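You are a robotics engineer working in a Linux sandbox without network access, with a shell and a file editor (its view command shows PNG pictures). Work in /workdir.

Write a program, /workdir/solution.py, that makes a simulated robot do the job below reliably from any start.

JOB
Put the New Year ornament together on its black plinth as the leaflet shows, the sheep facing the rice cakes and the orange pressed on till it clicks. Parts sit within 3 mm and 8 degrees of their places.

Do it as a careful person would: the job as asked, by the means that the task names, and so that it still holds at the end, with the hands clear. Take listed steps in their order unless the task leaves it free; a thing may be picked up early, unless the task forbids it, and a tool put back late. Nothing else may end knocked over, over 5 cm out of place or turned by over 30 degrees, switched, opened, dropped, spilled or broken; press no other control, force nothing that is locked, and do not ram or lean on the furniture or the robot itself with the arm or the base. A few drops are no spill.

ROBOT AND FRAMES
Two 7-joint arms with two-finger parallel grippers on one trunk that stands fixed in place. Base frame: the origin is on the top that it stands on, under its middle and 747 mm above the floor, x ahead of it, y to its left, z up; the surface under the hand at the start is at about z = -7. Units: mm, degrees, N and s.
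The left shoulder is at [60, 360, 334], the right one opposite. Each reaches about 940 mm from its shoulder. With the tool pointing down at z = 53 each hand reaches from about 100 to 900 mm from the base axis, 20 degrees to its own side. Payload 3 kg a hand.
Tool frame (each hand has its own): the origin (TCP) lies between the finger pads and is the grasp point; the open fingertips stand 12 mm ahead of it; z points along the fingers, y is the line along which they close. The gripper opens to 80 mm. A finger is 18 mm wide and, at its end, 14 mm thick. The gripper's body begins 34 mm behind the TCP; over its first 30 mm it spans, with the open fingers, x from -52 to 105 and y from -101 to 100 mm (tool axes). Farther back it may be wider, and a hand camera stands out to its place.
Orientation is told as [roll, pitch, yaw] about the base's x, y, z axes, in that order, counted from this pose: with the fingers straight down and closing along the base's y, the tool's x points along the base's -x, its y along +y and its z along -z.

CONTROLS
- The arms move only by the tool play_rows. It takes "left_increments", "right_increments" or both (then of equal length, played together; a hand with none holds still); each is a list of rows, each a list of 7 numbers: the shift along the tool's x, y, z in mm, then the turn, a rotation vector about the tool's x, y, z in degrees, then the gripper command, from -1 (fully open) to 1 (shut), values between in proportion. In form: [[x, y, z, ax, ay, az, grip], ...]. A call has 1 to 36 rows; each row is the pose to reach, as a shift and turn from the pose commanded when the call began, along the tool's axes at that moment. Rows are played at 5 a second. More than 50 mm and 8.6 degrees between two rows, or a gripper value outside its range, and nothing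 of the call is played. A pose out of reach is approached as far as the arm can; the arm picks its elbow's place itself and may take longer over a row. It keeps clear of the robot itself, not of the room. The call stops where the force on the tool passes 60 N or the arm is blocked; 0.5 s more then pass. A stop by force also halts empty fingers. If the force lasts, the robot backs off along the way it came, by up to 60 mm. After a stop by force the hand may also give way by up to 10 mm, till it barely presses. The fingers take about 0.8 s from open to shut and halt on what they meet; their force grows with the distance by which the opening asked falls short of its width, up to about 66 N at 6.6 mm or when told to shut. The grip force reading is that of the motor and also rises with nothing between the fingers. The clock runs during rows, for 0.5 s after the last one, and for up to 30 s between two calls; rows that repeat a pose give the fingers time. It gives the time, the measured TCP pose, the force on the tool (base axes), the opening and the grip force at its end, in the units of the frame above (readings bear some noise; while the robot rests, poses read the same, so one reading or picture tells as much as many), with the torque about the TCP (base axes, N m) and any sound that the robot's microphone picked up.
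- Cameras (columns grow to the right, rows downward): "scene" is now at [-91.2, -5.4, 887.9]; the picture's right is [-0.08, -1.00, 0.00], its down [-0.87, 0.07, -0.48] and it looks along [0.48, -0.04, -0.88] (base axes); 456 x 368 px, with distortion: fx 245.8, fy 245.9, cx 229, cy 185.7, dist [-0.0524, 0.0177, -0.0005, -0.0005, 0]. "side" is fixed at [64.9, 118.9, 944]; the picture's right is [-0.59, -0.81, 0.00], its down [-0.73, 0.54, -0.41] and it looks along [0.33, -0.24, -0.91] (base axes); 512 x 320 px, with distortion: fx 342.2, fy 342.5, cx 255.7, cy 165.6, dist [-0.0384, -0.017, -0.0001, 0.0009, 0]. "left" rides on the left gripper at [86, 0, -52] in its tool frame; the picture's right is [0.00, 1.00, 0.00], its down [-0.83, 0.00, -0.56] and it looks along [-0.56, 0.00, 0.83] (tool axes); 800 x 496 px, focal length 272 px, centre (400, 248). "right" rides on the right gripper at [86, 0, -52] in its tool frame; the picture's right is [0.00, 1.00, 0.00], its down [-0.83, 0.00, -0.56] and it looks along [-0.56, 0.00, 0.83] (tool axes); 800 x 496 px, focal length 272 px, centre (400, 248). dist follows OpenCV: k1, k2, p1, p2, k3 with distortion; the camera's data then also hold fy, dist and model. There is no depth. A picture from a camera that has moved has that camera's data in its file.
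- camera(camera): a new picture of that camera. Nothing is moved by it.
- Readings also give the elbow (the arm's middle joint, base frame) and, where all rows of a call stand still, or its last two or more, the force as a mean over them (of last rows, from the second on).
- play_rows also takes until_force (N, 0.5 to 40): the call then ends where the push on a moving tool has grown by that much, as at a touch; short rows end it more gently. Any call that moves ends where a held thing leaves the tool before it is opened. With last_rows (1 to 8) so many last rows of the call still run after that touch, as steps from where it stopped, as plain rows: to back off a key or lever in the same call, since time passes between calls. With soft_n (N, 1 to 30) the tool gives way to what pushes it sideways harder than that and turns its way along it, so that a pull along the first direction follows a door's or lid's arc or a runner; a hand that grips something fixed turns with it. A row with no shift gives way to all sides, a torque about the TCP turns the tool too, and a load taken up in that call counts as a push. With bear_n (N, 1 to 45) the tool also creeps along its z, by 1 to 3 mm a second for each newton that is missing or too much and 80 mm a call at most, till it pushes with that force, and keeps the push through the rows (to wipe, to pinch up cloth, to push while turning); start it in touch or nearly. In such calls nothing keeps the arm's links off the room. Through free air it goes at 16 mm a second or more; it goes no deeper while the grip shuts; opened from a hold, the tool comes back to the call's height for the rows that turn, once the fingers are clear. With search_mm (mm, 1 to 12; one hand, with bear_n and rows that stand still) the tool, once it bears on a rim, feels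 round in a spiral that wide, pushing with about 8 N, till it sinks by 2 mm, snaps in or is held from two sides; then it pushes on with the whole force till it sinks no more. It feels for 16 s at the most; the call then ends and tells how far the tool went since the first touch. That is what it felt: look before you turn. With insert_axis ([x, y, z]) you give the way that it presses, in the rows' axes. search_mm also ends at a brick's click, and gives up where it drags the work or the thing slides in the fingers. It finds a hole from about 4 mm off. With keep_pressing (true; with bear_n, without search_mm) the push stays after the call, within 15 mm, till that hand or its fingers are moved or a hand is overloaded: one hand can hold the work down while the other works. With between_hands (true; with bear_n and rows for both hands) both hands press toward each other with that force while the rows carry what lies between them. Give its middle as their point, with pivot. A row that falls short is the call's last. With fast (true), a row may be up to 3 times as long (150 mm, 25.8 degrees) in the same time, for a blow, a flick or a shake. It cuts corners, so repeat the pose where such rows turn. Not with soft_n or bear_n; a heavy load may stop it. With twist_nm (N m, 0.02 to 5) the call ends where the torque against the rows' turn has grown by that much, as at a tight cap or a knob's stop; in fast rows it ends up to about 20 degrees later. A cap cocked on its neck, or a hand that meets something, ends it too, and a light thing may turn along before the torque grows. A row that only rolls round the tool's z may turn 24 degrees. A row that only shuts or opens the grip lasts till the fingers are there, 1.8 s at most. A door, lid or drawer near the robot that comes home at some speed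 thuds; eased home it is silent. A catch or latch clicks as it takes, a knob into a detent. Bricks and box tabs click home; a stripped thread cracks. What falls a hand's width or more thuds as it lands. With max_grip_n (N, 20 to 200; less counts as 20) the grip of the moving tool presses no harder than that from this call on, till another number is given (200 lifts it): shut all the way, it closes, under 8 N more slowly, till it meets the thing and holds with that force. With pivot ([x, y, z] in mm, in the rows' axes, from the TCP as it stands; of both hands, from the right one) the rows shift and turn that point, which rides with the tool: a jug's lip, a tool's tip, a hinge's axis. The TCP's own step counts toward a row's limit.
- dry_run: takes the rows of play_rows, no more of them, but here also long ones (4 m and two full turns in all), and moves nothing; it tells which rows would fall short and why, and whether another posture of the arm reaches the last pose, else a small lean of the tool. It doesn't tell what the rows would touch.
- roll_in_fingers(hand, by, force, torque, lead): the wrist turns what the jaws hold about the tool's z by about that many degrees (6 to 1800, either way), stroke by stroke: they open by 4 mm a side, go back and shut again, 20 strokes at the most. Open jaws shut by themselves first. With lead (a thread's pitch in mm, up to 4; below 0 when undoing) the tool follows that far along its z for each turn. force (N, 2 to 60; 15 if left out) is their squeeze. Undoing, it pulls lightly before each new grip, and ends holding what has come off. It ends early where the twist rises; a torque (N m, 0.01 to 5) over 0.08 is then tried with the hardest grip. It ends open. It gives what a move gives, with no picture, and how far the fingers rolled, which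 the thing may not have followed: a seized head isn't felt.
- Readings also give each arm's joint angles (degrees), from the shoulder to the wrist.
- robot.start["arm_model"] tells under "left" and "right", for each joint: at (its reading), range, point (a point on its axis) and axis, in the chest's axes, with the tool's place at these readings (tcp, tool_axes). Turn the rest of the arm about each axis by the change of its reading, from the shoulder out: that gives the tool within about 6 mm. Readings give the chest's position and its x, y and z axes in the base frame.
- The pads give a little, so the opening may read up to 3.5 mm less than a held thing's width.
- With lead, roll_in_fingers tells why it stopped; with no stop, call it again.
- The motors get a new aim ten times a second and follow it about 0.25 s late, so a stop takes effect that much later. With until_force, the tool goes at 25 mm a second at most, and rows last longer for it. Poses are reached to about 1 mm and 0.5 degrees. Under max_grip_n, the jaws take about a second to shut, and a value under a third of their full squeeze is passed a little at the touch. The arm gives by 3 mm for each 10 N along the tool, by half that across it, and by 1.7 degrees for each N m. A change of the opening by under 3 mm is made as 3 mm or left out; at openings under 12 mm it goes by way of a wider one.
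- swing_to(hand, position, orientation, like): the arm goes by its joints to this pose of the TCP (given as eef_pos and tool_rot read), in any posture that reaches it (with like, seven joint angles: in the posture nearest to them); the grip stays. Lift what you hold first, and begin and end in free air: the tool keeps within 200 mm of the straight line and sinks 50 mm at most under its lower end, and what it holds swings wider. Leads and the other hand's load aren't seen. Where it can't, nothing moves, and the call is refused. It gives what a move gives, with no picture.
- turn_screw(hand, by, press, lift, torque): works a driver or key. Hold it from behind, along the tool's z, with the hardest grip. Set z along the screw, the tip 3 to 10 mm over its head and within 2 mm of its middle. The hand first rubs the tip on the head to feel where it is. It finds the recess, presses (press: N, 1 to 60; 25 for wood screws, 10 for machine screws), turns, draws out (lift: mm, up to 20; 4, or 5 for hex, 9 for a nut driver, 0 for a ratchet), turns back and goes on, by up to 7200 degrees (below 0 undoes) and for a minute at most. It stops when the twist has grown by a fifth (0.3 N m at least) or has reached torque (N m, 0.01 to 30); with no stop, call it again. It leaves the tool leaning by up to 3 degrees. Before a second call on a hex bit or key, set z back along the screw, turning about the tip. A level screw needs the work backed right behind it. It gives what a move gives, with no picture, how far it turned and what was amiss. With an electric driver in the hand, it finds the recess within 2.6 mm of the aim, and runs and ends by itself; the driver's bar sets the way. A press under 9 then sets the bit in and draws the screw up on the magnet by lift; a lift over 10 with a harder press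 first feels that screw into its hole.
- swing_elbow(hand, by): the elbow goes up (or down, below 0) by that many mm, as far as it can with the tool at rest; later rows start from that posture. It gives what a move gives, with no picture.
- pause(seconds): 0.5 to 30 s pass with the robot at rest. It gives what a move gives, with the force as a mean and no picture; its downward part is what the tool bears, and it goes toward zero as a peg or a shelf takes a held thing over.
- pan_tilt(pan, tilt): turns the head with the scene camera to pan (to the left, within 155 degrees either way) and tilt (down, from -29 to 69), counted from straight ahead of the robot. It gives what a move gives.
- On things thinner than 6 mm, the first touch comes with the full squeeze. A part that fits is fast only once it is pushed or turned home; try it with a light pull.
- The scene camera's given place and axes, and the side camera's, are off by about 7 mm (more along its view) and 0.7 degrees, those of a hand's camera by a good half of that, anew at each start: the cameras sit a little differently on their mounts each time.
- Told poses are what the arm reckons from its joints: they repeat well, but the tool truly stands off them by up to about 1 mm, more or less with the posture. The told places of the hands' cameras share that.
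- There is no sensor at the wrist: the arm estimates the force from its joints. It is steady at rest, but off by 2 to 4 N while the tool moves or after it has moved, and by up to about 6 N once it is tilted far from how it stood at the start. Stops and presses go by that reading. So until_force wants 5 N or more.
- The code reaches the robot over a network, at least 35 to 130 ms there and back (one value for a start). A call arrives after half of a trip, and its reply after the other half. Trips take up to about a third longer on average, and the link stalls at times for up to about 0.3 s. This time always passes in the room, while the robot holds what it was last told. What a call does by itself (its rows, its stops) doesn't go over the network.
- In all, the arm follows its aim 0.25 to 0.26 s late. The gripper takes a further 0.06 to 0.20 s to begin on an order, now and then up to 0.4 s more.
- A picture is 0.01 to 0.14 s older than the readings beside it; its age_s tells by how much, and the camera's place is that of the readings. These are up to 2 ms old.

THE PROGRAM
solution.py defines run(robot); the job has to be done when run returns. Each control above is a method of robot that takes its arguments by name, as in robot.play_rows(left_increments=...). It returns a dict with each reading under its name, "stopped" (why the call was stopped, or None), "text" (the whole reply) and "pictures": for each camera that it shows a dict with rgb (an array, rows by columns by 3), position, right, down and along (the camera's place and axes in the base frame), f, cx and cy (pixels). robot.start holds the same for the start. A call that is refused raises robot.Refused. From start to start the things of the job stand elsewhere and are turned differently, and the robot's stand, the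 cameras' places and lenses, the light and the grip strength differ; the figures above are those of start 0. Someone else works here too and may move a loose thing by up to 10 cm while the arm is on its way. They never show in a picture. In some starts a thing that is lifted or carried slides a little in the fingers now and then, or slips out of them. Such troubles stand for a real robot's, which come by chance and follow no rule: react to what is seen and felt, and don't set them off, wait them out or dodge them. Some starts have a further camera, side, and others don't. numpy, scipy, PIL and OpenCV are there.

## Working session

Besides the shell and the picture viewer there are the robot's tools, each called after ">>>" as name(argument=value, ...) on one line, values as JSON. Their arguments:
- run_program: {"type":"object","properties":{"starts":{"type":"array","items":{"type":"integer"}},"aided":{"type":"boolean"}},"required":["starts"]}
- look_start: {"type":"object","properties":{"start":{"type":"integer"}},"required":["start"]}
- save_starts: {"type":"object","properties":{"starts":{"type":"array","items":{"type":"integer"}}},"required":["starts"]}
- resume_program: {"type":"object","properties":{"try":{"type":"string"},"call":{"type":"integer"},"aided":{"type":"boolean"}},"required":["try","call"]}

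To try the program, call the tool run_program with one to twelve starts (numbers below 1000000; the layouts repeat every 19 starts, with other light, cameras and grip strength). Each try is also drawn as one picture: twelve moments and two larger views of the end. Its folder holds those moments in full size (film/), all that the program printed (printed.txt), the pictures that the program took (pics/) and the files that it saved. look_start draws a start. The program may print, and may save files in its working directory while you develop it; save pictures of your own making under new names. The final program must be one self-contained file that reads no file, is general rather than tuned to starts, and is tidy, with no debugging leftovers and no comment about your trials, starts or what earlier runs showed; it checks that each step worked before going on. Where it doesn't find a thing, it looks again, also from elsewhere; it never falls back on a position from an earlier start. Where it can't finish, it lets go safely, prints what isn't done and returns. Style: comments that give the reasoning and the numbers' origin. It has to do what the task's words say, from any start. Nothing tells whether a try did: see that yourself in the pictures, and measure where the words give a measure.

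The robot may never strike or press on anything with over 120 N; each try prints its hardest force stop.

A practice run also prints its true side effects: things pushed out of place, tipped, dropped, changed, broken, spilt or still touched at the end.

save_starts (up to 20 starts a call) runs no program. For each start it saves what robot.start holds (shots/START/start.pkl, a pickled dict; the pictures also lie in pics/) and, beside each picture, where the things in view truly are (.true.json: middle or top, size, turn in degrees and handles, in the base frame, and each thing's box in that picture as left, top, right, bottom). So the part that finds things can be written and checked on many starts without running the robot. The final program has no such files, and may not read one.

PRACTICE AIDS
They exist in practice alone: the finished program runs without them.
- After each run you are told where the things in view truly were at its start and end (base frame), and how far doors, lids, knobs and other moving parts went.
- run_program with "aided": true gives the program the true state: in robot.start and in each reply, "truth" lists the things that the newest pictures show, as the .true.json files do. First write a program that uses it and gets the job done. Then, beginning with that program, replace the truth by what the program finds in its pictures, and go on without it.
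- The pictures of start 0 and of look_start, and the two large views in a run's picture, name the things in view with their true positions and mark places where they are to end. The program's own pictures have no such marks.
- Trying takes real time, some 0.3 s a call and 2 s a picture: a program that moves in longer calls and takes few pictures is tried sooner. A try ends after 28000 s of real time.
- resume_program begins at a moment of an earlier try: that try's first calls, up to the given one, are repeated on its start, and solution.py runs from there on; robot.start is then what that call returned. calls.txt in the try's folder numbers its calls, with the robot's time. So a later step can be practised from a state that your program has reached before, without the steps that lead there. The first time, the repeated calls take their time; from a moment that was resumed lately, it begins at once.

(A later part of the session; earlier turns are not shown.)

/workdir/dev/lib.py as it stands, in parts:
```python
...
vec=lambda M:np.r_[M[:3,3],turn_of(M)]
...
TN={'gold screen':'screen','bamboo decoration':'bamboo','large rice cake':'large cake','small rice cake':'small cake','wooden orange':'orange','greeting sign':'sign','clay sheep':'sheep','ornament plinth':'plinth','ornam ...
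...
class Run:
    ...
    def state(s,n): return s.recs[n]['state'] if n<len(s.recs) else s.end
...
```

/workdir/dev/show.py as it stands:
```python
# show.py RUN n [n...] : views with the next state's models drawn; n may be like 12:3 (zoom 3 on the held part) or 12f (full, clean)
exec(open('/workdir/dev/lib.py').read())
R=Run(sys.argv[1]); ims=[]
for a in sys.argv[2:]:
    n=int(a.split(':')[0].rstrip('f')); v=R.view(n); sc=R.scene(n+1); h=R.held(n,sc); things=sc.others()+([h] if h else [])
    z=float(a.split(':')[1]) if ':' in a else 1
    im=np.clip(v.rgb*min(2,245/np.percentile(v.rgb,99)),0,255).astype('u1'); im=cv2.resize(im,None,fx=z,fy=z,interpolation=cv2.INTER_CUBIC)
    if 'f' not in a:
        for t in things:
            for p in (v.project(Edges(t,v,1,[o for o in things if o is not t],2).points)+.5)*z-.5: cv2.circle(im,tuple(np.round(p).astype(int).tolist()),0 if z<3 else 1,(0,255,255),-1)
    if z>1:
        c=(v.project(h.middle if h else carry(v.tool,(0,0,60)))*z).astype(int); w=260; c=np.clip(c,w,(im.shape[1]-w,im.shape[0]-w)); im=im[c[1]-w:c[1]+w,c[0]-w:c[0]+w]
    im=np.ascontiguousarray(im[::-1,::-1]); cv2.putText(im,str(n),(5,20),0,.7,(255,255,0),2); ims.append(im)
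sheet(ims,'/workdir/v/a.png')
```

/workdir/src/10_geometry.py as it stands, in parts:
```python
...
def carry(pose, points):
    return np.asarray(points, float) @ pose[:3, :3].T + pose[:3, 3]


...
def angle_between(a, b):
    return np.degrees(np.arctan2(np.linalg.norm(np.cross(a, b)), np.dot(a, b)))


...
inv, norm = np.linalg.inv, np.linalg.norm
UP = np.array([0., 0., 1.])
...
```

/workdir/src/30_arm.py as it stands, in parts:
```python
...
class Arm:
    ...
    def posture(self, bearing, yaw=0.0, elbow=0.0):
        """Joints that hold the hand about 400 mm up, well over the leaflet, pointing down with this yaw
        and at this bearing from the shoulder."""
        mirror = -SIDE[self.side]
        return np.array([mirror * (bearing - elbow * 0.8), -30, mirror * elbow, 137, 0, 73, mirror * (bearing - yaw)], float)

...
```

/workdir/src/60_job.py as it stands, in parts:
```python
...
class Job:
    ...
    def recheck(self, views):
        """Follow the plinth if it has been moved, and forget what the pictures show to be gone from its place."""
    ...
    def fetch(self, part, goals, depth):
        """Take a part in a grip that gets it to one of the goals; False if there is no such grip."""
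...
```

```bash
cd /workdir && grep -n "" runs/011_start5/trace.txt | sed -n '/do bamboo/,$p' | grep -v "fit fitted\|look_at\|= feel" | cut -c1-250 | sed -n '1,125p' | awk 'NR>28'
```

```text
103: 151   40      > aim right bamboo [239.8   0.5  17.6 143.4   0.    0.    0. ]
107: 152   41        = watch_held right view32 -> 0.49 [ -0.11  -3.53  57.54  58.98  25.62 -14.44   0.  ]
108: 152   42        = watch_plinth view32 bamboo -> 0.61 plinth[289.7 -68.2  -1.8   0.    0.  -36.6]
111: 155   42        = watch_held right view33 -> 0.54 [ -0.1   -3.81  57.16  59.16  25.32 -14.35   0.  ]
112: 155   42        = watch_plinth view33 bamboo -> 0.56 plinth[289.9 -67.9  -1.6   0.    0.  -36.7]
113: 158   42      < aim -> [240.    1.   18.  143.3   0.    0.    0. ] 
114: 158   42      > lower right [240.    1.   18.  143.3   0.    0.    0. ] 8.80 3
115: 159   42        play r 8 [ 7.4 -0.5 12.3 -0.1  0.1 -0.1  1. ] {'until_force': 8.0} | pos [237.8, -1.7, 75.5] F [-1.5, -0.1, 2.1] gap 17.9 43.2 | the force on the tool changed by as much as w 
117: 159   42      < lower -> True 
118: 160   42      play r 2 [-0.   0.   0.  -0.  -0.  -0.   0.3] {} | pos [237.8, -1.7, 75.5] F [-1.5, -0.3, 1.5] gap 28.9 0.1 |  
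119: 162   42      > verify bamboo (view34)
120: 162   42        = watch_plinth view34 bamboo -> 0.65 plinth[290.3 -68.4  -1.5   0.    0.  -36.7]
121: 162   42          fit sits bamboo 1 0.56 [0.  0.1 0.7 0.3 0.  0.1]
122: 162   42        = sits bamboo view34 -> True 
123: 162   42  > do bamboo
124: 166   46    > take bamboo[258.1  98.7  -1.   -0.1   0.2  -1.3] Pick(left [ 54. -30.   0. 137.   0.  73.  -7.] grip[ -0.6  -2.   56.2 -60.   13.    7.5  -0. ] w19.0)
125: 168   46      = recheck (view35) -> () 
126: 170   46      settle bamboo (view36) 0.47 [-0.11  0.04 -0.1  -0.05 -0.02 -2.53]
127: 172   46      play l 11 [-0.7 -0.2 30.2  0.2 -0.2  0.4  0.2] {'until_force': 8.0} | pos [257.7, 96.9, 54.8] F [0.4, -1.6, 1.6] gap 33.1 0.0 |  
129: 173   46      play l 2 [ 0.  0.  0.  0. -0.  0.  1.] {} | pos [257.7, 96.8, 55.1] F [0.0, -1.8, 2.4] gap 17.9 42.7 |  
132: 175   46      = watch_held left view37 -> 0.59 [ -0.71  -2.36  56.21 -60.5   12.8    7.96  -0.  ]
133: 175   46    = fetch bamboo[258.1  98.7  -1.   -0.1   0.2  -1.3] ((0, [370.5 -96.6  18.  143.3   0.    0.    0. ])) -> True 
134: 175   46    > insert left bamboo
135: 179   46      = recheck (view38) -> () 
136: 180   46      = bring left ((0, [370.5 -96.6  18.  143.3   0.    0.    0. ])) -> [370.5 -96.6  18.  143.3   0.    0.    0. ] 
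137: 180   46      > aim left bamboo [370.5 -96.6  18.  143.3   0.    0.    0. ]
140: 181   47        = watch_held left view39 -> 0.51 [ -0.34  -2.54  56.41 -60.62  12.75   7.91  -0.  ]
141: 181   47        = watch_plinth view39 bamboo -> 0.62 plinth[289.3 -68.1  -1.9   0.    0.  -36.4]
144: 185   47        = watch_held left view40 -> 0.50 [ -0.49  -2.09  56.15 -60.59  12.86   7.98  -0.  ]
145: 185   47        = watch_plinth view40 bamboo -> 0.53 plinth[289.3 -68.5  -2.1   0.    0.  -36.3]
146: 188   47      < aim -> [369.8 -96.   17.5 143.7   0.    0.    0. ] 
147: 188   47      > lower left [369.8 -96.   17.5 143.7   0.    0.    0. ] 8.80 3
148: 189   47        play l 7 [-3.4  0.5 13.  -0.5 -0.3  0.2  1. ] {'until_force': 8.0} | pos [368.4, -97.7, 74.5] F [-0.4, 0.7, 0.3] gap 17.5 42.4 | the force on the tool changed by as much as w 
150: 189   47      < lower -> True 
151: 190   47      play l 2 [ 0.   0.   0.   0.   0.  -0.   0.3] {} | pos [368.5, -97.7, 74.4] F [0.1, 0.7, 0.0] gap 28.5 0.0 |  
152: 192   47      > verify bamboo (view41)
153: 192   48        = watch_plinth view41 bamboo -> 0.68 plinth[289.6 -68.1  -1.9   0.    0.  -36.4]
154: 192   48          fit sits bamboo 1 0.43 [ 0.6 -0.5  0.5 -0.2 -0.3 -0.3]
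155: 192   48        = sits bamboo view41 -> True 
156: 192   48  > do large cake
157: 197   59    dry right hand would fall short: row 21, 22, 23, 24 (row 21: joint 2, 7 at its end (1 is at the shoulder); short by 7.0 mm and 97.0 degrees; another posture of the arm reaches the last pose)
158: 199   60    > take large cake[230.6 173.9   3.8  -0.1   0.   -1. ] Pick(right [  75.  -30.    0.  137.    0.   73. -119.] grip[  -3.9   -1.1   17.7 -165.     7.8  -29.     0. ] w54.7)
159: 201   60      = recheck (view42) -> () 
160: 203   60      settle large cake (view43) 0.03 [ 0.27  0.76  0.03  0.01 -0.01  1.64]
161: 203   60      ! take the large cake is not where it was
162: 203   60    ! fetch the large cake is not where it was
163: 203   60    > look_round
164: 204   60      dry right hand would fall short: row 4, 5, 6, 7, 8, 9, 10, 11, 12, 13, 14, 15, 16, 17, 18 (row 4: the arm would meet the other arm; short by 5.0 mm and 12.0 degrees; another posture of the arm reaches the
166: 205   60      dry right hand would fall short: row 17, 18 (row 17: joint 2, 7 at its end (1 is at the shoulder); short by 2.0 mm and 54.0 degrees; another posture of the arm reaches the last pose)
168: 206   60      dry right hand would fall short: row 17 (row 17: the arm would meet the other arm; short by 3.0 mm and 337.0 degrees; another posture of the arm reaches the last pose)
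170: 206   60      = recheck () -> () 
171: 206   60    > search_table 1
172: 207   60      dry right hand would fall short: row 17, 18 (row 17: joint 2, 7 at its end (1 is at the shoulder); short by 5.0 mm and 70.0 degrees; another posture of the arm reaches the last pose)
174: 208   61      dry right hand would fall short: row 17, 18 (row 17: joint 2, 7 at its end (1 is at the shoulder); short by 7.0 mm and 83.0 degrees; another posture of the arm reaches the last pose)
176: 209   61      dry right hand would fall short: row 17, 18 (row 17: joint 2, 7 at its end (1 is at the shoulder); short by 10.0 mm and 101.0 degrees; another posture of the arm reaches the last pose)
178: 210   61      dry right hand would fall short: row 17, 18 (row 17: joint 2, 7 at its end (1 is at the shoulder); short by 15.0 mm and 125.0 degrees; another posture of the arm reaches the last pose)
180: 212   61      play r 5 [  89.9   -0.1 -157.9    0.2  -29.7   -0.1   -0.7] {} | pos [193.1, 164.6, 192.5] F [-0.2, -0.8, -1.5] gap 68.8 0.0 |  ['right hand out of reach, approached as far as the arm can: row 1 (row 1: the arm would meet the other
182: 212   61      ! search_table the right arm did not get through (out of reach)
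183: 212   61    > look_round
184: 213   61      dry right hand would fall short: row 2, 3, 4, 5, 6, 7, 8, 9, 10, 11, 12, 13, 14, 15, 16, 17, 18, 19, 20, 21, 22, 23, 24, 25, 26, 27, 28, 29, 30, 31, 32, 33 (row 2: the arm would meet the other arm; short 
186: 214   61      dry right hand would fall short: row 31, 32, 33 (row 31: joint 2, 7 at its end (1 is at the shoulder); short by 2.0 mm and 53.0 degrees; another posture of the arm reaches the last pose)
188: 215   61      dry right hand would fall short: row 3, 4, 5, 6, 7, 8, 9, 10, 11, 12, 13, 14, 15, 16, 17, 18, 19, 20, 21, 22, 23, 24, 25, 26, 27, 28, 29, 30, 31, 32, 33 (row 3: the arm would meet the other arm; short by 
190: 215   61      = recheck () -> () 
191: 215   61    > search_table 2
192: 216   61      dry right hand would fall short: row 31, 32, 33 (row 31: joint 2, 7 at its end (1 is at the shoulder); short by 3.0 mm and 76.0 degrees; another posture of the arm reaches the last pose)
194: 217   61      dry right hand would fall short: row 31, 32, 33 (row 31: joint 2, 7 at its end (1 is at the shoulder); short by 5.0 mm and 87.0 degrees; another posture of the arm reaches the last pose)
196: 218   61      dry right hand would fall short: row 31, 32, 33 (row 31: joint 2, 7 at its end (1 is at the shoulder); short by 6.0 mm and 106.0 degrees; another posture of the arm reaches the last pose)
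198: 219   61      dry right hand would fall short: row 31, 32, 33 (row 31: joint 2, 7 at its end (1 is at the shoulder); short by 9.0 mm and 130.0 degrees; another posture of the arm reaches the last pose)
200: 220   61      play r 5 [  82.6    0.8 -151.4    0.3  -28.6    0.    -0.7] {} | pos [193.1, 164.7, 192.4] F [-0.2, -0.8, -1.5] gap 68.8 0.0 |  ['right hand out of reach, approached as far as the arm can: row 1 (row 1: the arm would meet the other
202: 220   61      ! search_table the right arm did not get through (out of reach)
203: 220   61    > look_round
204: 221   61      dry right hand would fall short: row 2, 3, 4, 5, 6, 7, 8, 9, 10, 11, 12, 13, 14, 15, 16, 17, 18, 19, 20, 21, 22, 23, 24, 25, 26, 27, 28, 29, 30, 31, 32, 33 (row 2: the arm would meet the other arm; short 
206: 222   61      dry right hand would fall short: row 31, 32, 33 (row 31: joint 2, 7 at its end (1 is at the shoulder); short by 2.0 mm and 53.0 degrees; another posture of the arm reaches the last pose)
208: 223   61      dry right hand would fall short: row 3, 4, 5, 6, 7, 8, 9, 10, 11, 12, 13, 14, 15, 16, 17, 18, 19, 20, 21, 22, 23, 24, 25, 26, 27, 28, 29, 30, 31, 32, 33 (row 3: the arm would meet the other arm; short by 
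210: 223   61      = recheck () -> () 
211: 223   61    > search_table 3
212: 224   61      dry right hand would fall short: row 31, 32, 33 (row 31: the arm would meet the robot's body; short by 2.0 mm and 88.0 degrees; another posture of the arm reaches the last pose)
214: 225   61      dry right hand would fall short: row 31, 32, 33 (row 31: joint 2, 7 at its end (1 is at the shoulder); short by 5.0 mm and 87.0 degrees; another posture of the arm reaches the last pose)
216: 226   62      dry right hand would fall short: row 31, 32, 33 (row 31: joint 2, 7 at its end (1 is at the shoulder); short by 6.0 mm and 110.0 degrees; another posture of the arm reaches the last pose)
218: 227   62      dry right hand would fall short: row 31, 32, 33 (row 31: joint 2, 7 at its end (1 is at the shoulder); short by 10.0 mm and 137.0 degrees; another posture of the arm reaches the last pose)
220: 228   62      play r 5 [  82.6    0.8 -151.5    0.3  -28.6    0.    -0.7] {} | pos [193.1, 164.7, 192.4] F [-0.2, -0.8, -1.5] gap 68.8 0.0 |  ['right hand out of reach, approached as far as the arm can: row 1 (row 1: the arm would meet the other
222: 228   62      ! search_table the right arm did not get through (out of reach)
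223: 228   62    > look_round
224: 229   62      dry right hand would fall short: row 2, 3, 4, 5, 6, 7, 8, 9, 10, 11, 12, 13, 14, 15, 16, 17, 18, 19, 20, 21, 22, 23, 24, 25, 26, 27, 28, 29, 30, 31, 32, 33 (row 2: the arm would meet the other arm; short 
226: 230   62      dry right hand would fall short: row 31, 32, 33 (row 31: joint 2, 7 at its end (1 is at the shoulder); short by 2.0 mm and 53.0 degrees; another posture of the arm reaches the last pose)
228: 231   62      dry right hand would fall short: row 3, 4, 5, 6, 7, 8, 9, 10, 11, 12, 13, 14, 15, 16, 17, 18, 19, 20, 21, 22, 23, 24, 25, 26, 27, 28, 29, 30, 31, 32, 33 (row 3: the arm would meet the other arm; short by 
230: 231   62      = recheck () -> () 
231: 231   62    > search_table 4
232: 232   62      dry right hand would fall short: row 31, 32, 33 (row 31: joint 2, 7 at its end (1 is at the shoulder); short by 2.0 mm and 67.0 degrees; another posture of the arm reaches the last pose)
234: 233   62      dry right hand would fall short: row 31, 32, 33 (row 31: joint 2, 7 at its end (1 is at the shoulder); short by 3.0 mm and 81.0 degrees; another posture of the arm reaches the last pose)
236: 234   62      dry right hand would fall short: row 31, 32, 33 (row 31: joint 2, 7 at its end (1 is at the shoulder); short by 5.0 mm and 98.0 degrees; another posture of the arm reaches the last pose)
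238: 235   62      dry right hand would fall short: row 31, 32, 33 (row 31: joint 2, 7 at its end (1 is at the shoulder); short by 8.0 mm and 120.0 degrees; another posture of the arm reaches the last pose)
240: 236   62      play r 5 [  82.6    0.8 -151.5    0.3  -28.6    0.    -0.7] {} | pos [193.1, 164.7, 192.4] F [-0.3, -0.9, -1.5] gap 68.8 0.1 |  ['right hand out of reach, approached as far as the arm can: row 1 (row 1: the arm would meet the other
242: 236   62      ! search_table the right arm did not get through (out of reach)
243: 236   62    > look_round
244: 237   62      dry right hand would fall short: row 2, 3, 4, 5, 6, 7, 8, 9, 10, 11, 12, 13, 14, 15, 16, 17, 18, 19, 20, 21, 22, 23, 24, 25, 26, 27, 28, 29, 30, 31, 32, 33 (row 2: the arm would meet the other arm; short 
246: 238   62      dry right hand would fall short: row 31, 32, 33 (row 31: joint 2, 7 at its end (1 is at the shoulder); short by 2.0 mm and 53.0 degrees; another posture of the arm reaches the last pose)
```

```bash
cd /workdir && cat > dev/tr.sh <<'E'
#!/bin/bash
# tr.sh RUN 'from-regex' N [skip] : compact trace
grep -v "fit fitted\|look_at\|= feel\|recheck.*-> () \|= fetch.*True\|< aim\|> aim\|watch_plinth\|> verify\|fit sits" /workdir/runs/$1/trace.txt | sed -n "/$2/,\$p" | sed -E "s/hand would fall short: row [0-9, ]+/ /; s/hand out of reach, approached as far as the arm can: row [0-9, ]+/ OOR /; s/the force on the tool changed by as much as w/TOUCH/; s/\{'until_force': ([0-9.]+)\}/uf\1/; s/ +/ /g; s/\. / /g; s/-0 /0 /g; s/; another posture.*//" | cut -c1-${W:-200} | tail -n +${4:-1} | head -$3
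E
chmod +x dev/tr.sh; dev/tr.sh 011_start8 'do sheep' 32; echo; dev/tr.sh 011_start10 'do orange' 18
```

```text
 292 65 > do sheep
 292 74 = fetch sheep[ 186.7 -238.7 -1.5 -0.1 0.1 71.6] ((0, [200.3 84.8 12 20.8 0 0 0 ]), (1.80, [200.4 84.5 13.4 20.8 160.8 61.1 0 ]), (2.10, [200.4 84.6 13.9 20.8 158 60 0 ]), (2.40, [200.3 84.7 14
 296 74 dry left (row 5: the arm would meet the other arm; short by 48.0 mm and 0.0 degrees; anothe
 298 75 dry left (row 3: the arm would meet the other arm; short by 23.0 mm and 1.0 degrees
 300 77 dry left (row 3: the arm would meet the other arm; short by 23.0 mm and 1.0 degrees
 302 78 dry left (row 3: the arm would meet the other arm; short by 23.0 mm and 1.0 degrees
 304 80 > take sheep[ 186.7 -238.7 -1.5 -0.1 0.1 71.6] Pick(left [ 72 -30 0 137 0 73 -126.] grip[-3.3 -4 32.5 90 30 0 0 ] w39.3)
 308 80 settle sheep (view71) 0.56 [ 0.58 0.47 0.34 0.03 -0.03 0.69]
 310 80 play l 11 [ 0.1 0.4 30.1 0.3 -0.2 0 -0.3] uf8.0 | pos [189.6, -243.1, 31.4] F [-0.5, 0.2, -1.0] gap 53.7 0.0 | 
 311 80 play l 2 [ 0 0 0 0 0 0 1.] {} | pos [189.5, -242.6, 31.2] F [-0.6, 0.4, -1.8] gap 39.3 32.0 | 
 313 80 = watch_held left view72 -> 0.42 [-3.41 -4.02 32.54 90.16 30.11 -0.03 0 ]
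 313 80 > put_down left [200.3 84.8 12 20.8 0 0 0 ] ((0.28, [368.6 344.1 -1.2 20.8 0 0 0 ]), (0.45, [353.8 292.1 -1.2 20.8 0 0 0 ]), (0.31, [ 222.3 -160.4 -1.2 20.8 0 0 0 ]), (0.54, [ 236.3 -217.4 -1.
 314 81 play l 7 [-128.2 -0.4 -222 0 0 0 1 ] {} | pos [188.6, -242.3, 252.5] F [-0.8, 1.5, -2.9] gap 39.3 32.0 | ['left OOR (row 6: the arm would meet the other arm; short by 29.0 mm and 0.0 degrees)'
 314 81 ! bring the left arm did not get through (out of reach)
 314 81 ! put_down the left arm did not get through (out of reach)
 314 81 > look_round
 315 81 dry left (row 1: the arm would meet the other arm; short by 10.0 mm and 6.0 degrees; no clear posture reaches the last pose from here; it does with the tool tur
 316 81 dry left (row 1: the arm would meet the other arm; short by 9.0 mm and 4.0 degrees; no clear posture reaches the last pose from here; it does with the tool turn
 316 81 > insert left sheep
 316 81 = bring left ((0, [200.3 84.8 12 20.8 0 0 0 ]), (1.80, [200.4 84.5 13.4 20.8 160.8 61.1 0 ]), (2.10, [200.4 84.6 13.9 20.8 158 60 0 ]), (2.40, [200.3 84.7 14.4 20.8 155.2 58.9 0 ])) -> None 
 316 81 > put_down left [200.3 84.8 12 20.8 0 0 0 ]
 321 81 = bring left ((0.28, [368.6 344.1 -1.2 20.8 0 0 0 ]), (0.45, [353.8 292.1 -1.2 20.8 0 0 0 ]), (0.31, [ 222.3 -160.4 -1.2 20.8 0 0 0 ]), (0.54, [ 236.3 -217.4 -1.2 20.8 0 0 0 ])) -> [ 222.3 -16
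 322 81 = watch_held left view74 -> 0.34 [-3.66 -3.87 32.6 90.18 30.24 -0.08 0 ]
 325 81 > lower left [ 222.3 -160.4 -1.2 20.8 0 0 0 ] 17.01 4
 326 81 play l 12 [11.1 0.3 20.1 -0.2 0 0.1 1 ] uf8.0 | pos [224.5, -155.6, 31.3] F [-2.0, 0.5, 1.7] gap 39.3 31.4 | TOUCH 
 326 81 < lower -> True 
 327 81 play l 2 [0 0 0 0 0 0 -0.3] {} | pos [224.5, -155.6, 31.3] F [-1.8, 0.5, 1.4] gap 50.1 0.0 | 
 328 94 = fetch sheep[ 222.3 -160.4 -1.2 0 0 -159.2] ((0, [200.3 84.8 12 20.8 0 0 0 ]), (1.80, [200.4 84.5 13.4 20.8 160.8 61.1 0 ]), (2.10, [200.4 84.6 13.9 20.8 158 60 0 ]), (2.40, [200.3 84.7 14.4 
 332 94 > take sheep[ 222.3 -160.4 -1.2 0 0 -159.2] Pick(left [ 73 -30 0 137 0 73 -86.] grip[ 1.9 0 21.7 0 0 0 0 ] w20.6)
 336 94 settle sheep (view76) 0.48 [-0.34 -0.26 0.24 0.03 0.01 0.12]
 338 94 play l 11 [ 0.2 0.6 30.1 0.1 0 -0.1 0.1] uf8.0 | pos [220.5, -160.8, 21.4] F [-1.7, 0.4, 0.6] gap 34.2 0.1 | 
 339 94 play l 2 [ 0 0 0 0 0 0 1.] {} | pos [220.1, -160.7, 21.1] F [-1.4, 0.9, -0.1] gap 20.7 32.6 | 

 215 68 > do orange
 220 82 > take orange[186.5 197 -3.4 -0.1 0.3 -6.1] Pick(right [ 75 -30 0 137 0 73 -189.] grip[ 0 -0.8 14.9 -90 15 0 0 ] w30.0)
 224 82 settle orange (view51) 0.74 [ 0.21 0.21 -0.42 -0.07 -0.03 0.53]
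 226 82 play r 10 [ 0.6 0.3 28.9 -0.1 0.1 -0.1 -0.1] uf8.0 | pos [186.5, 196.2, 15.4] F [3.3, 2.4, -1.4] gap 43.7 0.4 | TOUCH 
 227 82 play r 2 [ 0 0 0 0 0 0 -0.1] {} | pos [186.7, 195.0, 15.4] F [4.3, 2.9, -1.9] gap 43.7 0.1 | 
 228 82 ! take the fingers did not get round the orange
 228 82 ! fetch the fingers did not get round the orange
 228 82 > look_round
 229 82 dry right (row 15: the arm would meet the other arm; short by 3.0 mm and 257.0 degrees
 230 82 dry right (row 15: joint 2, 7 at its end (1 is at the shoulder); short by 2.0 mm and 116.0 degrees
 231 82 dry right (row 15: the arm would meet the other arm; short by 2.0 mm and 268.0 degrees
 231 82 > search_table 1
 232 82 dry right (row 15: joint 2, 7 at its end (1 is at the shoulder); short by 6.0 mm and 126.0 degrees
 233 82 dry right (row 15: joint 2, 7 at its end (1 is at the shoulder); short by 9.0 mm and 137.0 degrees
 234 83 dry right (row 15: joint 2, 7 at its end (1 is at the shoulder); short by 12.0 mm and 149.0 degrees
 235 83 dry right (row 15: joint 2, 7 at its end (1 is at the shoulder); short by 18.0 mm and 163.0 degrees
 237 83 play r 5 [ 48 -0.2 -182.1 -0.1 -14.8 0 -0.1] {} | pos [185.1, 177.2, 252.1] F [1.0, 2.7, -0.1] gap 43.7 0.0 | ['right OOR (row 3: the arm would meet the other arm; short by 37.0 mm and 3.0 deg
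 237 83 ! search_table the right arm did not get through (out of reach)
```

```bash
cd /workdir && dev/tr.sh 011_start4 'do large' 62; echo; grep -n "no place" runs/011_start5/trace.txt | head -2; dev/tr.sh 011_start5 'do bamboo' 22
```

```text
 190 58 > do large cake
 194 66 > take large cake[334.9 158.8 2.4 0.1 0 3.1] Pick(right [ 63 -30 0 137 0 73 -165.] grip[ -1.5 -1.5 18.1 -135 10.6 -10.6 0 ] w52.8)
 198 66 settle large cake (view41) 0.68 [-0.69 -1.21 -0.1 -0.03 0 -0.86]
 200 66 play r 10 [ 0.4 0.2 29.1 -0.3 0.2 -0.3 -0.7] uf8.0 | pos [332.7, 156.0, 21.2] F [-1.2, -1.0, 2.3] gap 66.7 0.1 | 
 201 66 play r 2 [ 0 0 0 0 0 0 1.] {} | pos [332.7, 156.0, 21.3] F [-1.2, -1.0, 2.5] gap 51.1 50.7 | 
 203 66 = watch_held right view42 -> 0.76 [ -1.98 -1.82 18.7 -134.82 10.79 -10.9 0 ]
 203 66 > insert right large cake
 208 66 = bring right [24] -> [320 12.1 46.5 59.4 0 0 0 ] 
 209 67 = watch_held right view44 -> 0.61 [ -0.83 -1.24 23.39 -134.9 10.34 -10.47 0 ]
 212 67 = watch_held right view45 -> 0.47 [ -0.96 -1.21 23.66 -134.82 10.34 -10.52 0 ]
 213 67 > lower right [320.5 11.9 46.6 59.3 0 0 0 ] 49.05 3
 214 67 play r 28 [-14.1 -0.3 52.2 0.3 -0.3 0 1 ] uf8.0 | pos [320.0, 13.8, 92.6] F [1.2, -0.5, 1.4] gap 7.1 13.9 | the held thing left the tool; the commanded p 
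 214 67 ! feel the large cake slipped out of the fingers
 214 67 ! lower the large cake slipped out of the fingers
 214 67 ! insert the large cake slipped out of the fingers
 214 67 > look_round
 217 67 play r 19 [-34 -55.6 -54.9 -43.6 13.3 95.5 -1 ] {} | pos [362.0, 73.5, 227.3] F [0.1, 1.2, 1.5] gap 80.0 0.3 | ['heard: thud']
 224 69 = find large cake map -> (0.18, large cake[ 455.1 172.2 31.1 -125.8 -12.5 113.4]) 
 224 71 = find large cake map -> (0.47, large cake[315.2 26.9 16.7 0 0 0.5]) 
 224 85 = fetch large cake[315.2 26.9 16.7 0 0 0.5] [24] -> False 
 224 101 = fetch large cake[315.2 26.9 16.7 0 0 0.5] [48] -> False 
 224 101 = fetch sign[423.8 145.8 2.1 0.4 0.2 -99 ] () -> False 
 228 101 dry left (row 16: the arm would meet the other arm; short by 12.0 mm and 0.0 degrees
 230 101 dry left (row 16: the arm would meet the other arm; short by 12.0 mm and 0.0 degrees
 232 109 dry left (row 16: the arm would meet the other arm; short by 10.0 mm and 0.0 degrees; no clear posture reaches the last pose from here; it does with the tool 
 234 109 dry left (row 16: the arm would meet the other arm; short by 10.0 mm and 0.0 degrees
 236 109 dry left (row 16: the arm would meet the other arm; short by 12.0 mm and 0.0 degrees
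 238 109 dry left (row 16: the arm would meet the other arm; short by 12.0 mm and 0.0 degrees
 240 113 > take orange[506.9 255.9 -2.1 0.1 -0.1 -13.3] Pick(left [ 9 -30 0 137 0 73 -124.] grip[ 1 1.8 19 -120 -13 7.5 0 ] w28.2)
 244 113 settle orange (view50) 0.47 [ 4.1 -4.32 -0.18 -0.03 0 3.27]
 246 113 play l 10 [-0.1 0.1 29.8 -0.2 0 0 -0.1] uf8.0 | pos [510.7, 252.2, 17.5] F [-0.6, 0.8, 0.7] gap 41.9 0.1 | 
 247 113 play l 2 [0 0 0 0 0 0 1.] {} | pos [510.7, 252.2, 17.4] F [-0.8, 0.9, 0.9] gap 0.0 30.9 | 
 248 113 play l 2 [ 0 0 0 0 0 0 0.7] {} | pos [510.7, 252.2, 17.4] F [-0.8, 0.8, 0.8] gap 11.0 0.0 | 
 249 113 ! take the fingers did not get round the orange
 249 113 ! fetch the fingers did not get round the orange
 249 113 > look_round
 259 115 = find orange map -> (0.74, orange[541.2 197.8 -2.2 -0.1 0 -2.7]) 
 259 131 = fetch large cake[315.2 26.9 16.7 0 0 0.5] [24] -> False 
 259 147 = fetch large cake[315.2 26.9 16.7 0 0 0.5] [48] -> False 
 259 147 = fetch sign[423.8 145.8 2.1 0.4 0.2 -99 ] () -> False 
 262 149 dry left (row 21: the arm would meet the robot's body; short by 12.0 mm and 144.0 degrees
 264 149 > take orange[541.2 197.8 -2.2 -0.1 0 -2.7] Pick(left [ 17 -30 0 137 0 73 -15.] grip[ -1.2 0.7 16.6 -30 -7.5 -13 0 ] w28.3)
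 268 149 settle orange (view55) 0.66 [-0.33 -0.19 0.21 -0.03 -0.04 0.96]
 270 149 play l 11 [ 0.2 0.2 30.1 0.1 -0.3 0.2 -0.1] uf8.0 | pos [539.7, 198.8, 14.4] F [-1.2, 1.1, -0.8] gap 42.1 0.1 | 
 271 149 play l 2 [ 0 0 0 0 0 0 1.] {} | pos [539.7, 198.8, 14.8] F [-0.9, 0.8, -0.8] gap 26.5 50.9 | 
 273 149 = watch_held left view56 -> 0.38 [ -1.31 1.67 16.99 -29.94 -7.57 -13.23 0 ]
 273 149 > put_down left [320.5 11.9 46.6 -15.7 0 0 0 ] [12]
 278 150 = bring left [12] -> [ 300.8 -333.9 3.5 150 0 0 0 ] 
 279 150 = watch_held left view58 -> 0.47 [ -1.65 1.46 17.3 -29.89 -7.81 -13.35 0 ]
 282 150 > lower left [ 300.8 -333.9 3.5 150 0 0 0 ] 16.98 4
 283 150 play l 12 [ 6.5 0.5 21.7 -0.5 0 -0.1 1 ] uf8.0 | pos [300.7, -332.1, 20.4] F [0.1, 1.8, 3.6] gap 26.5 50.4 | 
 283 150 < lower -> True 
 284 150 play l 2 [ 0 0 0 0 0 0 0.1] {} | pos [300.6, -332.0, 20.3] F [-0.3, 0.9, -0.6] gap 37.5 0.0 | 
 285 165 = fetch large cake[315.2 26.9 16.7 0 0 0.5] [24] -> False 
 285 181 = fetch large cake[315.2 26.9 16.7 0 0 0.5] [48] -> False 
 285 181 = fetch sign[423.8 145.8 2.1 0.4 0.2 -99 ] () -> False 
 285 181 = fetch small cake[ 249.9 -276.1 2.8 0 -0.1 -9.7] () -> False 
 285 181 = fetch orange[ 300.8 -333.9 3.5 0 0 -30 ] () -> False 
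 285 181 > search_table 3
 315 185 = find large cake map -> (0.17, large cake[ 504.4 435.9 25 -126.1 6.1 118 ]) 
 315 185 > search_table 4
 341 189 = find large cake map -> (0.19, large cake[ 503.4 437.3 25.8 -122.2 -12.9 101.4]) 

93: 136   40        ! put_down there is no place to set the bamboo down
94: 136   40      ! insert there is no place to set the bamboo down
 105 34 > do bamboo
 108 36 dry right (row 21: joint 2, 7 at its end (1 is at the shoulder); short by 7.0 mm and 79.0 degrees
 110 36 dry right (row 21: joint 7 at its end (1 is at the shoulder); short by 10.0 mm and 144.0 degrees
 112 39 > take bamboo[ 418.7 -360 4.3 -0.2 0.2 93.7] Pick(right [ 20 -30 -30 137 0 73 -158.] grip[ -0.1 -3.1 55.6 60 26 -15 0 ] w19.0)
 116 39 settle bamboo (view26) 0.61 [ 0.53 -0.11 0.05 -0.08 -0.18 0.38]
 118 39 play r 10 [-0.1 0.2 29.6 0 0 0 0.2] uf8.0 | pos [421.8, -358.7, 59.4] F [0.5, 0.5, -1.1] gap 33.1 0.1 | 
 119 39 play r 2 [ 0 0 0 0 0 0 1.] {} | pos [422.5, -359.0, 61.4] F [-0.3, 0.0, 4.6] gap 17.9 43.3 | 
 121 39 = watch_held right view27 -> 0.53 [ -0.42 -3.58 57.23 58.83 25.4 -14.06 0 ]
 121 39 > insert right bamboo
 121 39 = bring right ((0, [239.8 0.5 17.6 143.4 0 0 0 ])) -> None 
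 121 39 > put_down right [239.8 0.5 17.6 143.4 0 0 0 ]
 122 39 dry right (row 14: the arm would meet the other arm; short by 40.0 mm and 9.0 degrees; no clear posture reaches the last pose from here; it does with the tool
 126 40 dry right (row 24: the arm would meet the other arm; short by 7.0 mm and 0.0 degrees; no clear posture reaches the last pose from here; it does wi
 128 40 dry right (row 28: the arm would meet the other arm; short by 8.0 mm and 0.0 degrees; no clear posture reaches the last pose from here; it does wi
 130 40 dry right (row 19: the arm would meet the other arm; short by 7.0 mm and 0.0 degrees; no clear posture reaches the last pose from here; it does wi
 132 40 dry right (row 23: the arm would meet the other arm; short by 8.0 mm and 0.0 degrees; no clear posture reaches the last pose from here; it does wi
 134 40 dry right (row 27: the arm would meet the other arm; short by 8.0 mm and 0.0 degrees; no clear posture reaches the last pose from here; it does wi
 136 40 dry right (row 18: the arm would meet the other arm; short by 9.0 mm and 0.0 degrees; no clear posture reaches the last pose from here; it does wi
 136 40 = bring right ((0.70, [274.6 263.1 4.3 143.4 0 0 0 ]), (0.81, [ 367.6 -356.8 4.3 143.4 0 0 0 ]), (1.03, [ 431.8 -337.5 4.3 143.4 0 0 0 ])) -> None 
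 136 40 ! put_down there is no place to set the bamboo down
 136 40 ! insert there is no place to set the bamboo down
 136 40 > look_round
```

```bash
cd /workdir && export OMP_NUM_THREADS=1 OPENBLAS_NUM_THREADS=1 && cat > dev/slides.py <<'E'
# true slides of held parts (aided runs) vs. the estimate
exec(open('/workdir/dev/lib.py').read())
for d in sys.argv[1:]:
    R=Run(d); ref=None
    for n,r in enumerate(R.recs):
        if not r['held']: ref=None; continue
        name=r['held'][0]; c=[t for t in r['truth'] or [] if TN.get(t['name'])==name]
        if not c: continue
        t=min(c,key=lambda t:norm(np.array(t['centre'])-r['pose'][:3,3])); loc=carry(inv(r['pose']),t['centre'])
        h=R.state(n+1)['held'][r['side']][0]; est=(h or r['held'])[1]
        if ref is None: ref=loc,est; last=0
        dt,de=loc-ref[0],vec(est@inv(ref[1]))
        if norm(dt)>2 or norm(de[:3])>2 or norm(de[3:])>2.5 or t['tilt']>2 and name!='sheep':
            print(d,n,name,'true',dt.round(1),'tilt',t['tilt'],'est',de.round(1) if h else '-', 'est tilt %.0f'%angle_between((r['pose']@est)[:3,2],UP))
E
python dev/slides.py 011_start{3,4,5,6,8,10}; dev/tr.sh 011_start8 'do sheep' 14 33; dev/tr.sh 011_start6 'do orange' 40 | grep -i "recheck\|find\|moved\|settle"
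```

```text
011_start3 52 small cake true [-0.4 -0.1  4.3] tilt 0 est - est tilt 0
011_start4 30 bamboo true [0.1 2.  1. ] tilt 2 est - est tilt 0
011_start4 43 large cake true [-1.6 -1.2  4.4] tilt 1 est [0. 0. 0. 0. 0. 0.] est tilt 0
011_start4 44 large cake true [-2.4 -1.2  4.5] tilt 0 est [-2.4 -0.4  4.2  0.   0.6 -0.1] est tilt 0
011_start4 45 large cake true [-1.9 -1.2  4.3] tilt 0 est - est tilt 0
011_start5 28 bamboo true [-0.6  0.1 -0.1] tilt 39 est [ 0.  0. -0.  0. -0. -0.] est tilt 39
011_start5 29 bamboo true [-0.6  0.4  0.4] tilt 39 est [ 0.  0. -0.  0. -0. -0.] est tilt 39
011_start5 30 bamboo true [-0.5 -0.3  0.3] tilt 39 est [ 0.  0. -0.  0. -0. -0.] est tilt 39
011_start6 27 bamboo true [0. 0. 0.] tilt 3 est [ 0. -0.  0. -0. -0. -0.] est tilt 1
011_start6 55 orange true [0. 0. 0.] tilt 13 est [-0.  0. -0.  0. -0. -0.] est tilt 0
011_start6 56 orange true [-0.4 -0.1  0.8] tilt 13 est [-0.  0. -0.  0. -0. -0.] est tilt 0
011_start6 57 orange true [-0.   0.2  0.9] tilt 16 est [-0.  0. -0.  0. -0. -0.] est tilt 10
011_start6 58 orange true [-0.4  0.3  0.7] tilt 16 est [-0.  0. -0.  0. -0. -0.] est tilt 10
011_start6 59 orange true [ 0.2 -0.   0.7] tilt 16 est [-0.  0. -0.  0. -0. -0.] est tilt 10
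011_start6 60 orange true [-0.4  0.4  0.7] tilt 13 est [-0.  0. -0.  0. -0. -0.] est tilt 0
011_start6 61 orange true [0.5 0.2 0.3] tilt 13 est [ 0.  -0.4  0.3 -0.   0.1 -0. ] est tilt 0
011_start6 62 orange true [ 0.1 -0.5  0.1] tilt 13 est [-0.1 -0.3  0.2  0.   0.1 -0.1] est tilt 0
011_start6 63 orange true [ 0.4  0.  -0.3] tilt 11 est - est tilt 0
011_start8 27 bamboo true [0. 0. 0.] tilt 5 est [ 0.  0.  0.  0.  0. -0.] est tilt 1
011_start8 28 bamboo true [-0.7  0.3 -0.5] tilt 4 est [ 0.  0.  0.  0.  0. -0.] est tilt 0
011_start8 29 bamboo true [ 0.2  0.  -0. ] tilt 4 est [-0.1 -0.2 -0.1  0.   0.   0.1] est tilt 0
011_start8 30 bamboo true [ 0.  -0.2 -0.3] tilt 4 est [ 0.   0.1  0.  -0.   0.  -0.1] est tilt 1
011_start8 31 bamboo true [-0.4 -0.5 -0.7] tilt 4 est - est tilt 0
011_start8 35 bamboo true [0. 0. 0.] tilt 4 est [0. 0. 0. 0. 0. 0.] est tilt 1
011_start8 36 bamboo true [ 0.2 -0.3  0.3] tilt 3 est [0. 0. 0. 0. 0. 0.] est tilt 0
011_start8 37 bamboo true [-0.1 -0.5  0.3] tilt 3 est [ 0.3 -0.2  0.2  0.   0.2  0. ] est tilt 1
011_start8 38 bamboo true [-0.3 -0.1  0. ] tilt 3 est [-0.1 -0.  -0.   0.  -0.1 -0.1] est tilt 0
011_start8 39 bamboo true [-0.2 -0.   0.3] tilt 3 est - est tilt 0
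 341 94 = watch_held left view77 -> 0.47 [ 2.45 0.08 21.45 0.06 -0.12 0.12 0 ]
 341 94 > put_down left [200.3 84.8 12 20.8 0 0 0 ] ((0.28, [368.6 344.1 -1.2 20.8 0 0 0 ]), (0.45, [353.8 292.1 -1.2 20.8 0 0 0 ]), (0.54, [ 236.3 -217.4 -1.2 20.8 0 0 0 ]))
 346 95 = bring left ((0.28, [368.6 344.1 -1.2 20.8 0 0 0 ]), (0.45, [353.8 292.1 -1.2 20.8 0 0 0 ]), (0.54, [ 236.3 -217.4 -1.2 20.8 0 0 0 ])) -> [ 236.3 -217.4 -1.2 20.8 0 0 0 ] 
 347 95 = watch_held left view79 -> 0.46 [ 3.25 0.27 21.94 -0.15 -0.09 0.4 0 ]
 350 95 > lower left [ 236.3 -217.4 -1.2 20.8 0 0 0 ] 17.01 4
 351 95 play l 12 [-0.3 -0.2 22.5 0.1 0 0.2 1 ] uf8.0 | pos [234.0, -219.0, 20.9] F [-2.6, 0.1, -0.1] gap 20.7 31.5 | TOUCH 
 351 95 < lower -> True 
 352 95 play l 2 [ 0 0 0 0 0 0 0.2] {} | pos [233.1, -219.0, 21.0] F [-2.1, 0.4, -0.5] gap 31.8 0.2 | 
 353 106 = fetch sheep[ 236.3 -217.4 -1.2 0 0 -159.2] ((0, [200.3 84.8 12 20.8 0 0 0 ]), (1.80, [200.4 84.5 13.4 20.8 160.8 61.1 0 ]), (2.10, [200.4 84.6 13.9 20.8 158 60 0 ]), (2.40, [200.3 84.7 14.4
 357 106 > take sheep[ 236.3 -217.4 -1.2 0 0 -159.2] Pick(left [ 73 -30 0 137 0 73 94.] grip[ 1.9 0 21.7 180 0 0 0 ] w20.6)
 361 106 settle sheep (view81) 0.03 [ 0.16 -4.58 0.02 0.01 0 3.03]
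 361 106 ! take the sheep is not where it was
 361 106 ! fetch the sheep is not where it was
 361 106 > look_round
 245 66 settle orange (view54) 0.75 [-0.64 -1 -0.4 -0.04 -0.04 -1.78]
 254 67 = recheck (view56) -> (sign tray[330 205.3 -4.4 0.5 -0.2 -80.6]) 
 254 67 ! bring the sign tray has been moved
 254 67 ! insert the sign tray has been moved
 287 70 = recheck (view65) -> (sign[382.8 175.7 1.4 0.4 -0.1 -81.5]) 
 287 70 ! take the sign has been moved
 287 70 ! fetch the sign has been moved
 297 72 = find tray map -> (0.55, tray[306.9 204.7 -3.7 -0.1 0.1 93.2]) 
 305 74 settle sign (view70) 0.90 [ 1.44 -0.56 0.09 -0.02 -0.01 0.07]
```

```bash
cd /workdir && export OMP_NUM_THREADS=1 OPENBLAS_NUM_THREADS=1 && grep -h "> take bamboo\|> take orange" runs/011_start{8,6,3}/trace.txt | sed 's/.*take //' | cut -c1-170; grep -h "watch_held.*view\(27\|29\|35\) " runs/011_start8/trace.txt; grep -h "watch_held.*view\(55\|61\) " runs/011_start6/trace.txt; grep "< survey" runs/011_start10/trace.txt | cut -c1-330; python dev/show.py 011_start8 27:2.5 29:2.5 35:2.5; cp v/a.png v/b.png; python dev/show.py 011_start6 54:3 55:3 61:3; python - <<'E'
import cv2,numpy as np
cv2.imwrite('/workdir/v/a.png',np.vstack([cv2.imread('/workdir/v/b.png'),cv2.imread('/workdir/v/a.png')]))
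E
```

```text
bamboo[ 433.2  329.8   -1.     0.5   -0.1 -157.5] Pick(left [  2. -30.   0. 137.   0.  73.  25.] grip[ -0.8   1.4  52.1 180.   -0.  -15.    0. ] w18.3)
bamboo[ 271.7 -227.6   -1.    -0.     0.1  168.3] Pick(left [  73.  -30.    0.  137.    0.   73. -118.] grip[ 0.8  1.4 52.1  0.  -0.  15.   0. ] w18.3)
orange[349.3 380.5  -0.9   0.    0.1 -11.5] Pick(right [ 69. -30.   0. 137.   0.  73.   5.] grip[ 0.   0.  14.3 75.  -0.  -0.   0. ] w28.4)
bamboo[ 255.   242.6    1.8    0.2    0.1 -171. ] Pick(right [ 69. -30.   0. 137.   0.  73.  60.] grip[ -0.8   1.4  52.  180.   -0.  -15.    0. ] w18.3)
bamboo[ 437.1 -338.     3.1   -0.3    0.1   95.2] Pick(left [  39.  -30.   30.  137.    0.   73. -172.] grip[  3.3   2.   53.   30.  -22.5  39.    0. ] w19.2)
orange[344.9 308.   -3.6  -0.    0.    1. ] Pick(right [ 67. -30.   0. 137.   0.  73.  66.] grip[ 0.  -0.  19.3  0.   0.   0.  -0. ] w28.2)
bamboo[ 299.5 -310.5   -0.6    0.1    0.3  161.8] Pick(left [ 68. -30.   0. 137.   0.  73.  50.] grip[ -1.4   1.4  55.3 180.   -0.  -15.    0. ] w18.6)
bamboo[239.3 125.8  -7.1  -0.    0.3  -6.1] Pick(left [ 54. -30.   0. 137.   0.  73. -12.] grip[ -0.5  -1.9  55.3 -60.   13.    7.5  -0. ] w18.6)
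orange[299.3 130.7  -7.4  -0.1   0.1   3.9] Pick(left [ 44. -30.   0. 137.   0.  73. -42.] grip[  0.    0.   14.5 -90.   -0.    0.    0. ] w28.8)
 117   32      = watch_held left view27 -> 0.24 [  -1.41    1.05   54.3  -179.68   -0.3   -15.08    0.  ]
 123   33        = watch_held left view29 -> 0.32 [  -1.26    0.89   54.23 -179.62   -0.32  -15.03    0.  ]
 149   37      = watch_held left view35 -> 0.30 [ 0.64  1.09 53.77 -0.7  -0.5  14.98  0.  ]
 250   66      = watch_held right view55 -> 0.49 [ 1.08 -0.6  22.93  0.07 -0.17 -0.27  0.  ]
 269   68        = watch_held right view61 -> 0.35 [ 1.12 -0.15 23.28  0.06 -0.21 -0.34  0.  ]
  64   32  < survey -> None scale 0.999 table -9.5 plinth[225.  -92.2  -9.5   0.    0.  -77.3] sign tray[273.7 169.3 -10.6   0.2  -0.4 -65.7] screen tray[ 366.3 -325.3  -10.7    0.1   -0.2  -53. ] sign[335.7 154.   -3.3   0.2  -0.  -65.3] screen[ 430.1 -301.9   -4.8    0.2   -0.1  -53. ] bamboo[ 443.2 -402.6  -10.     0.    -0.3
```

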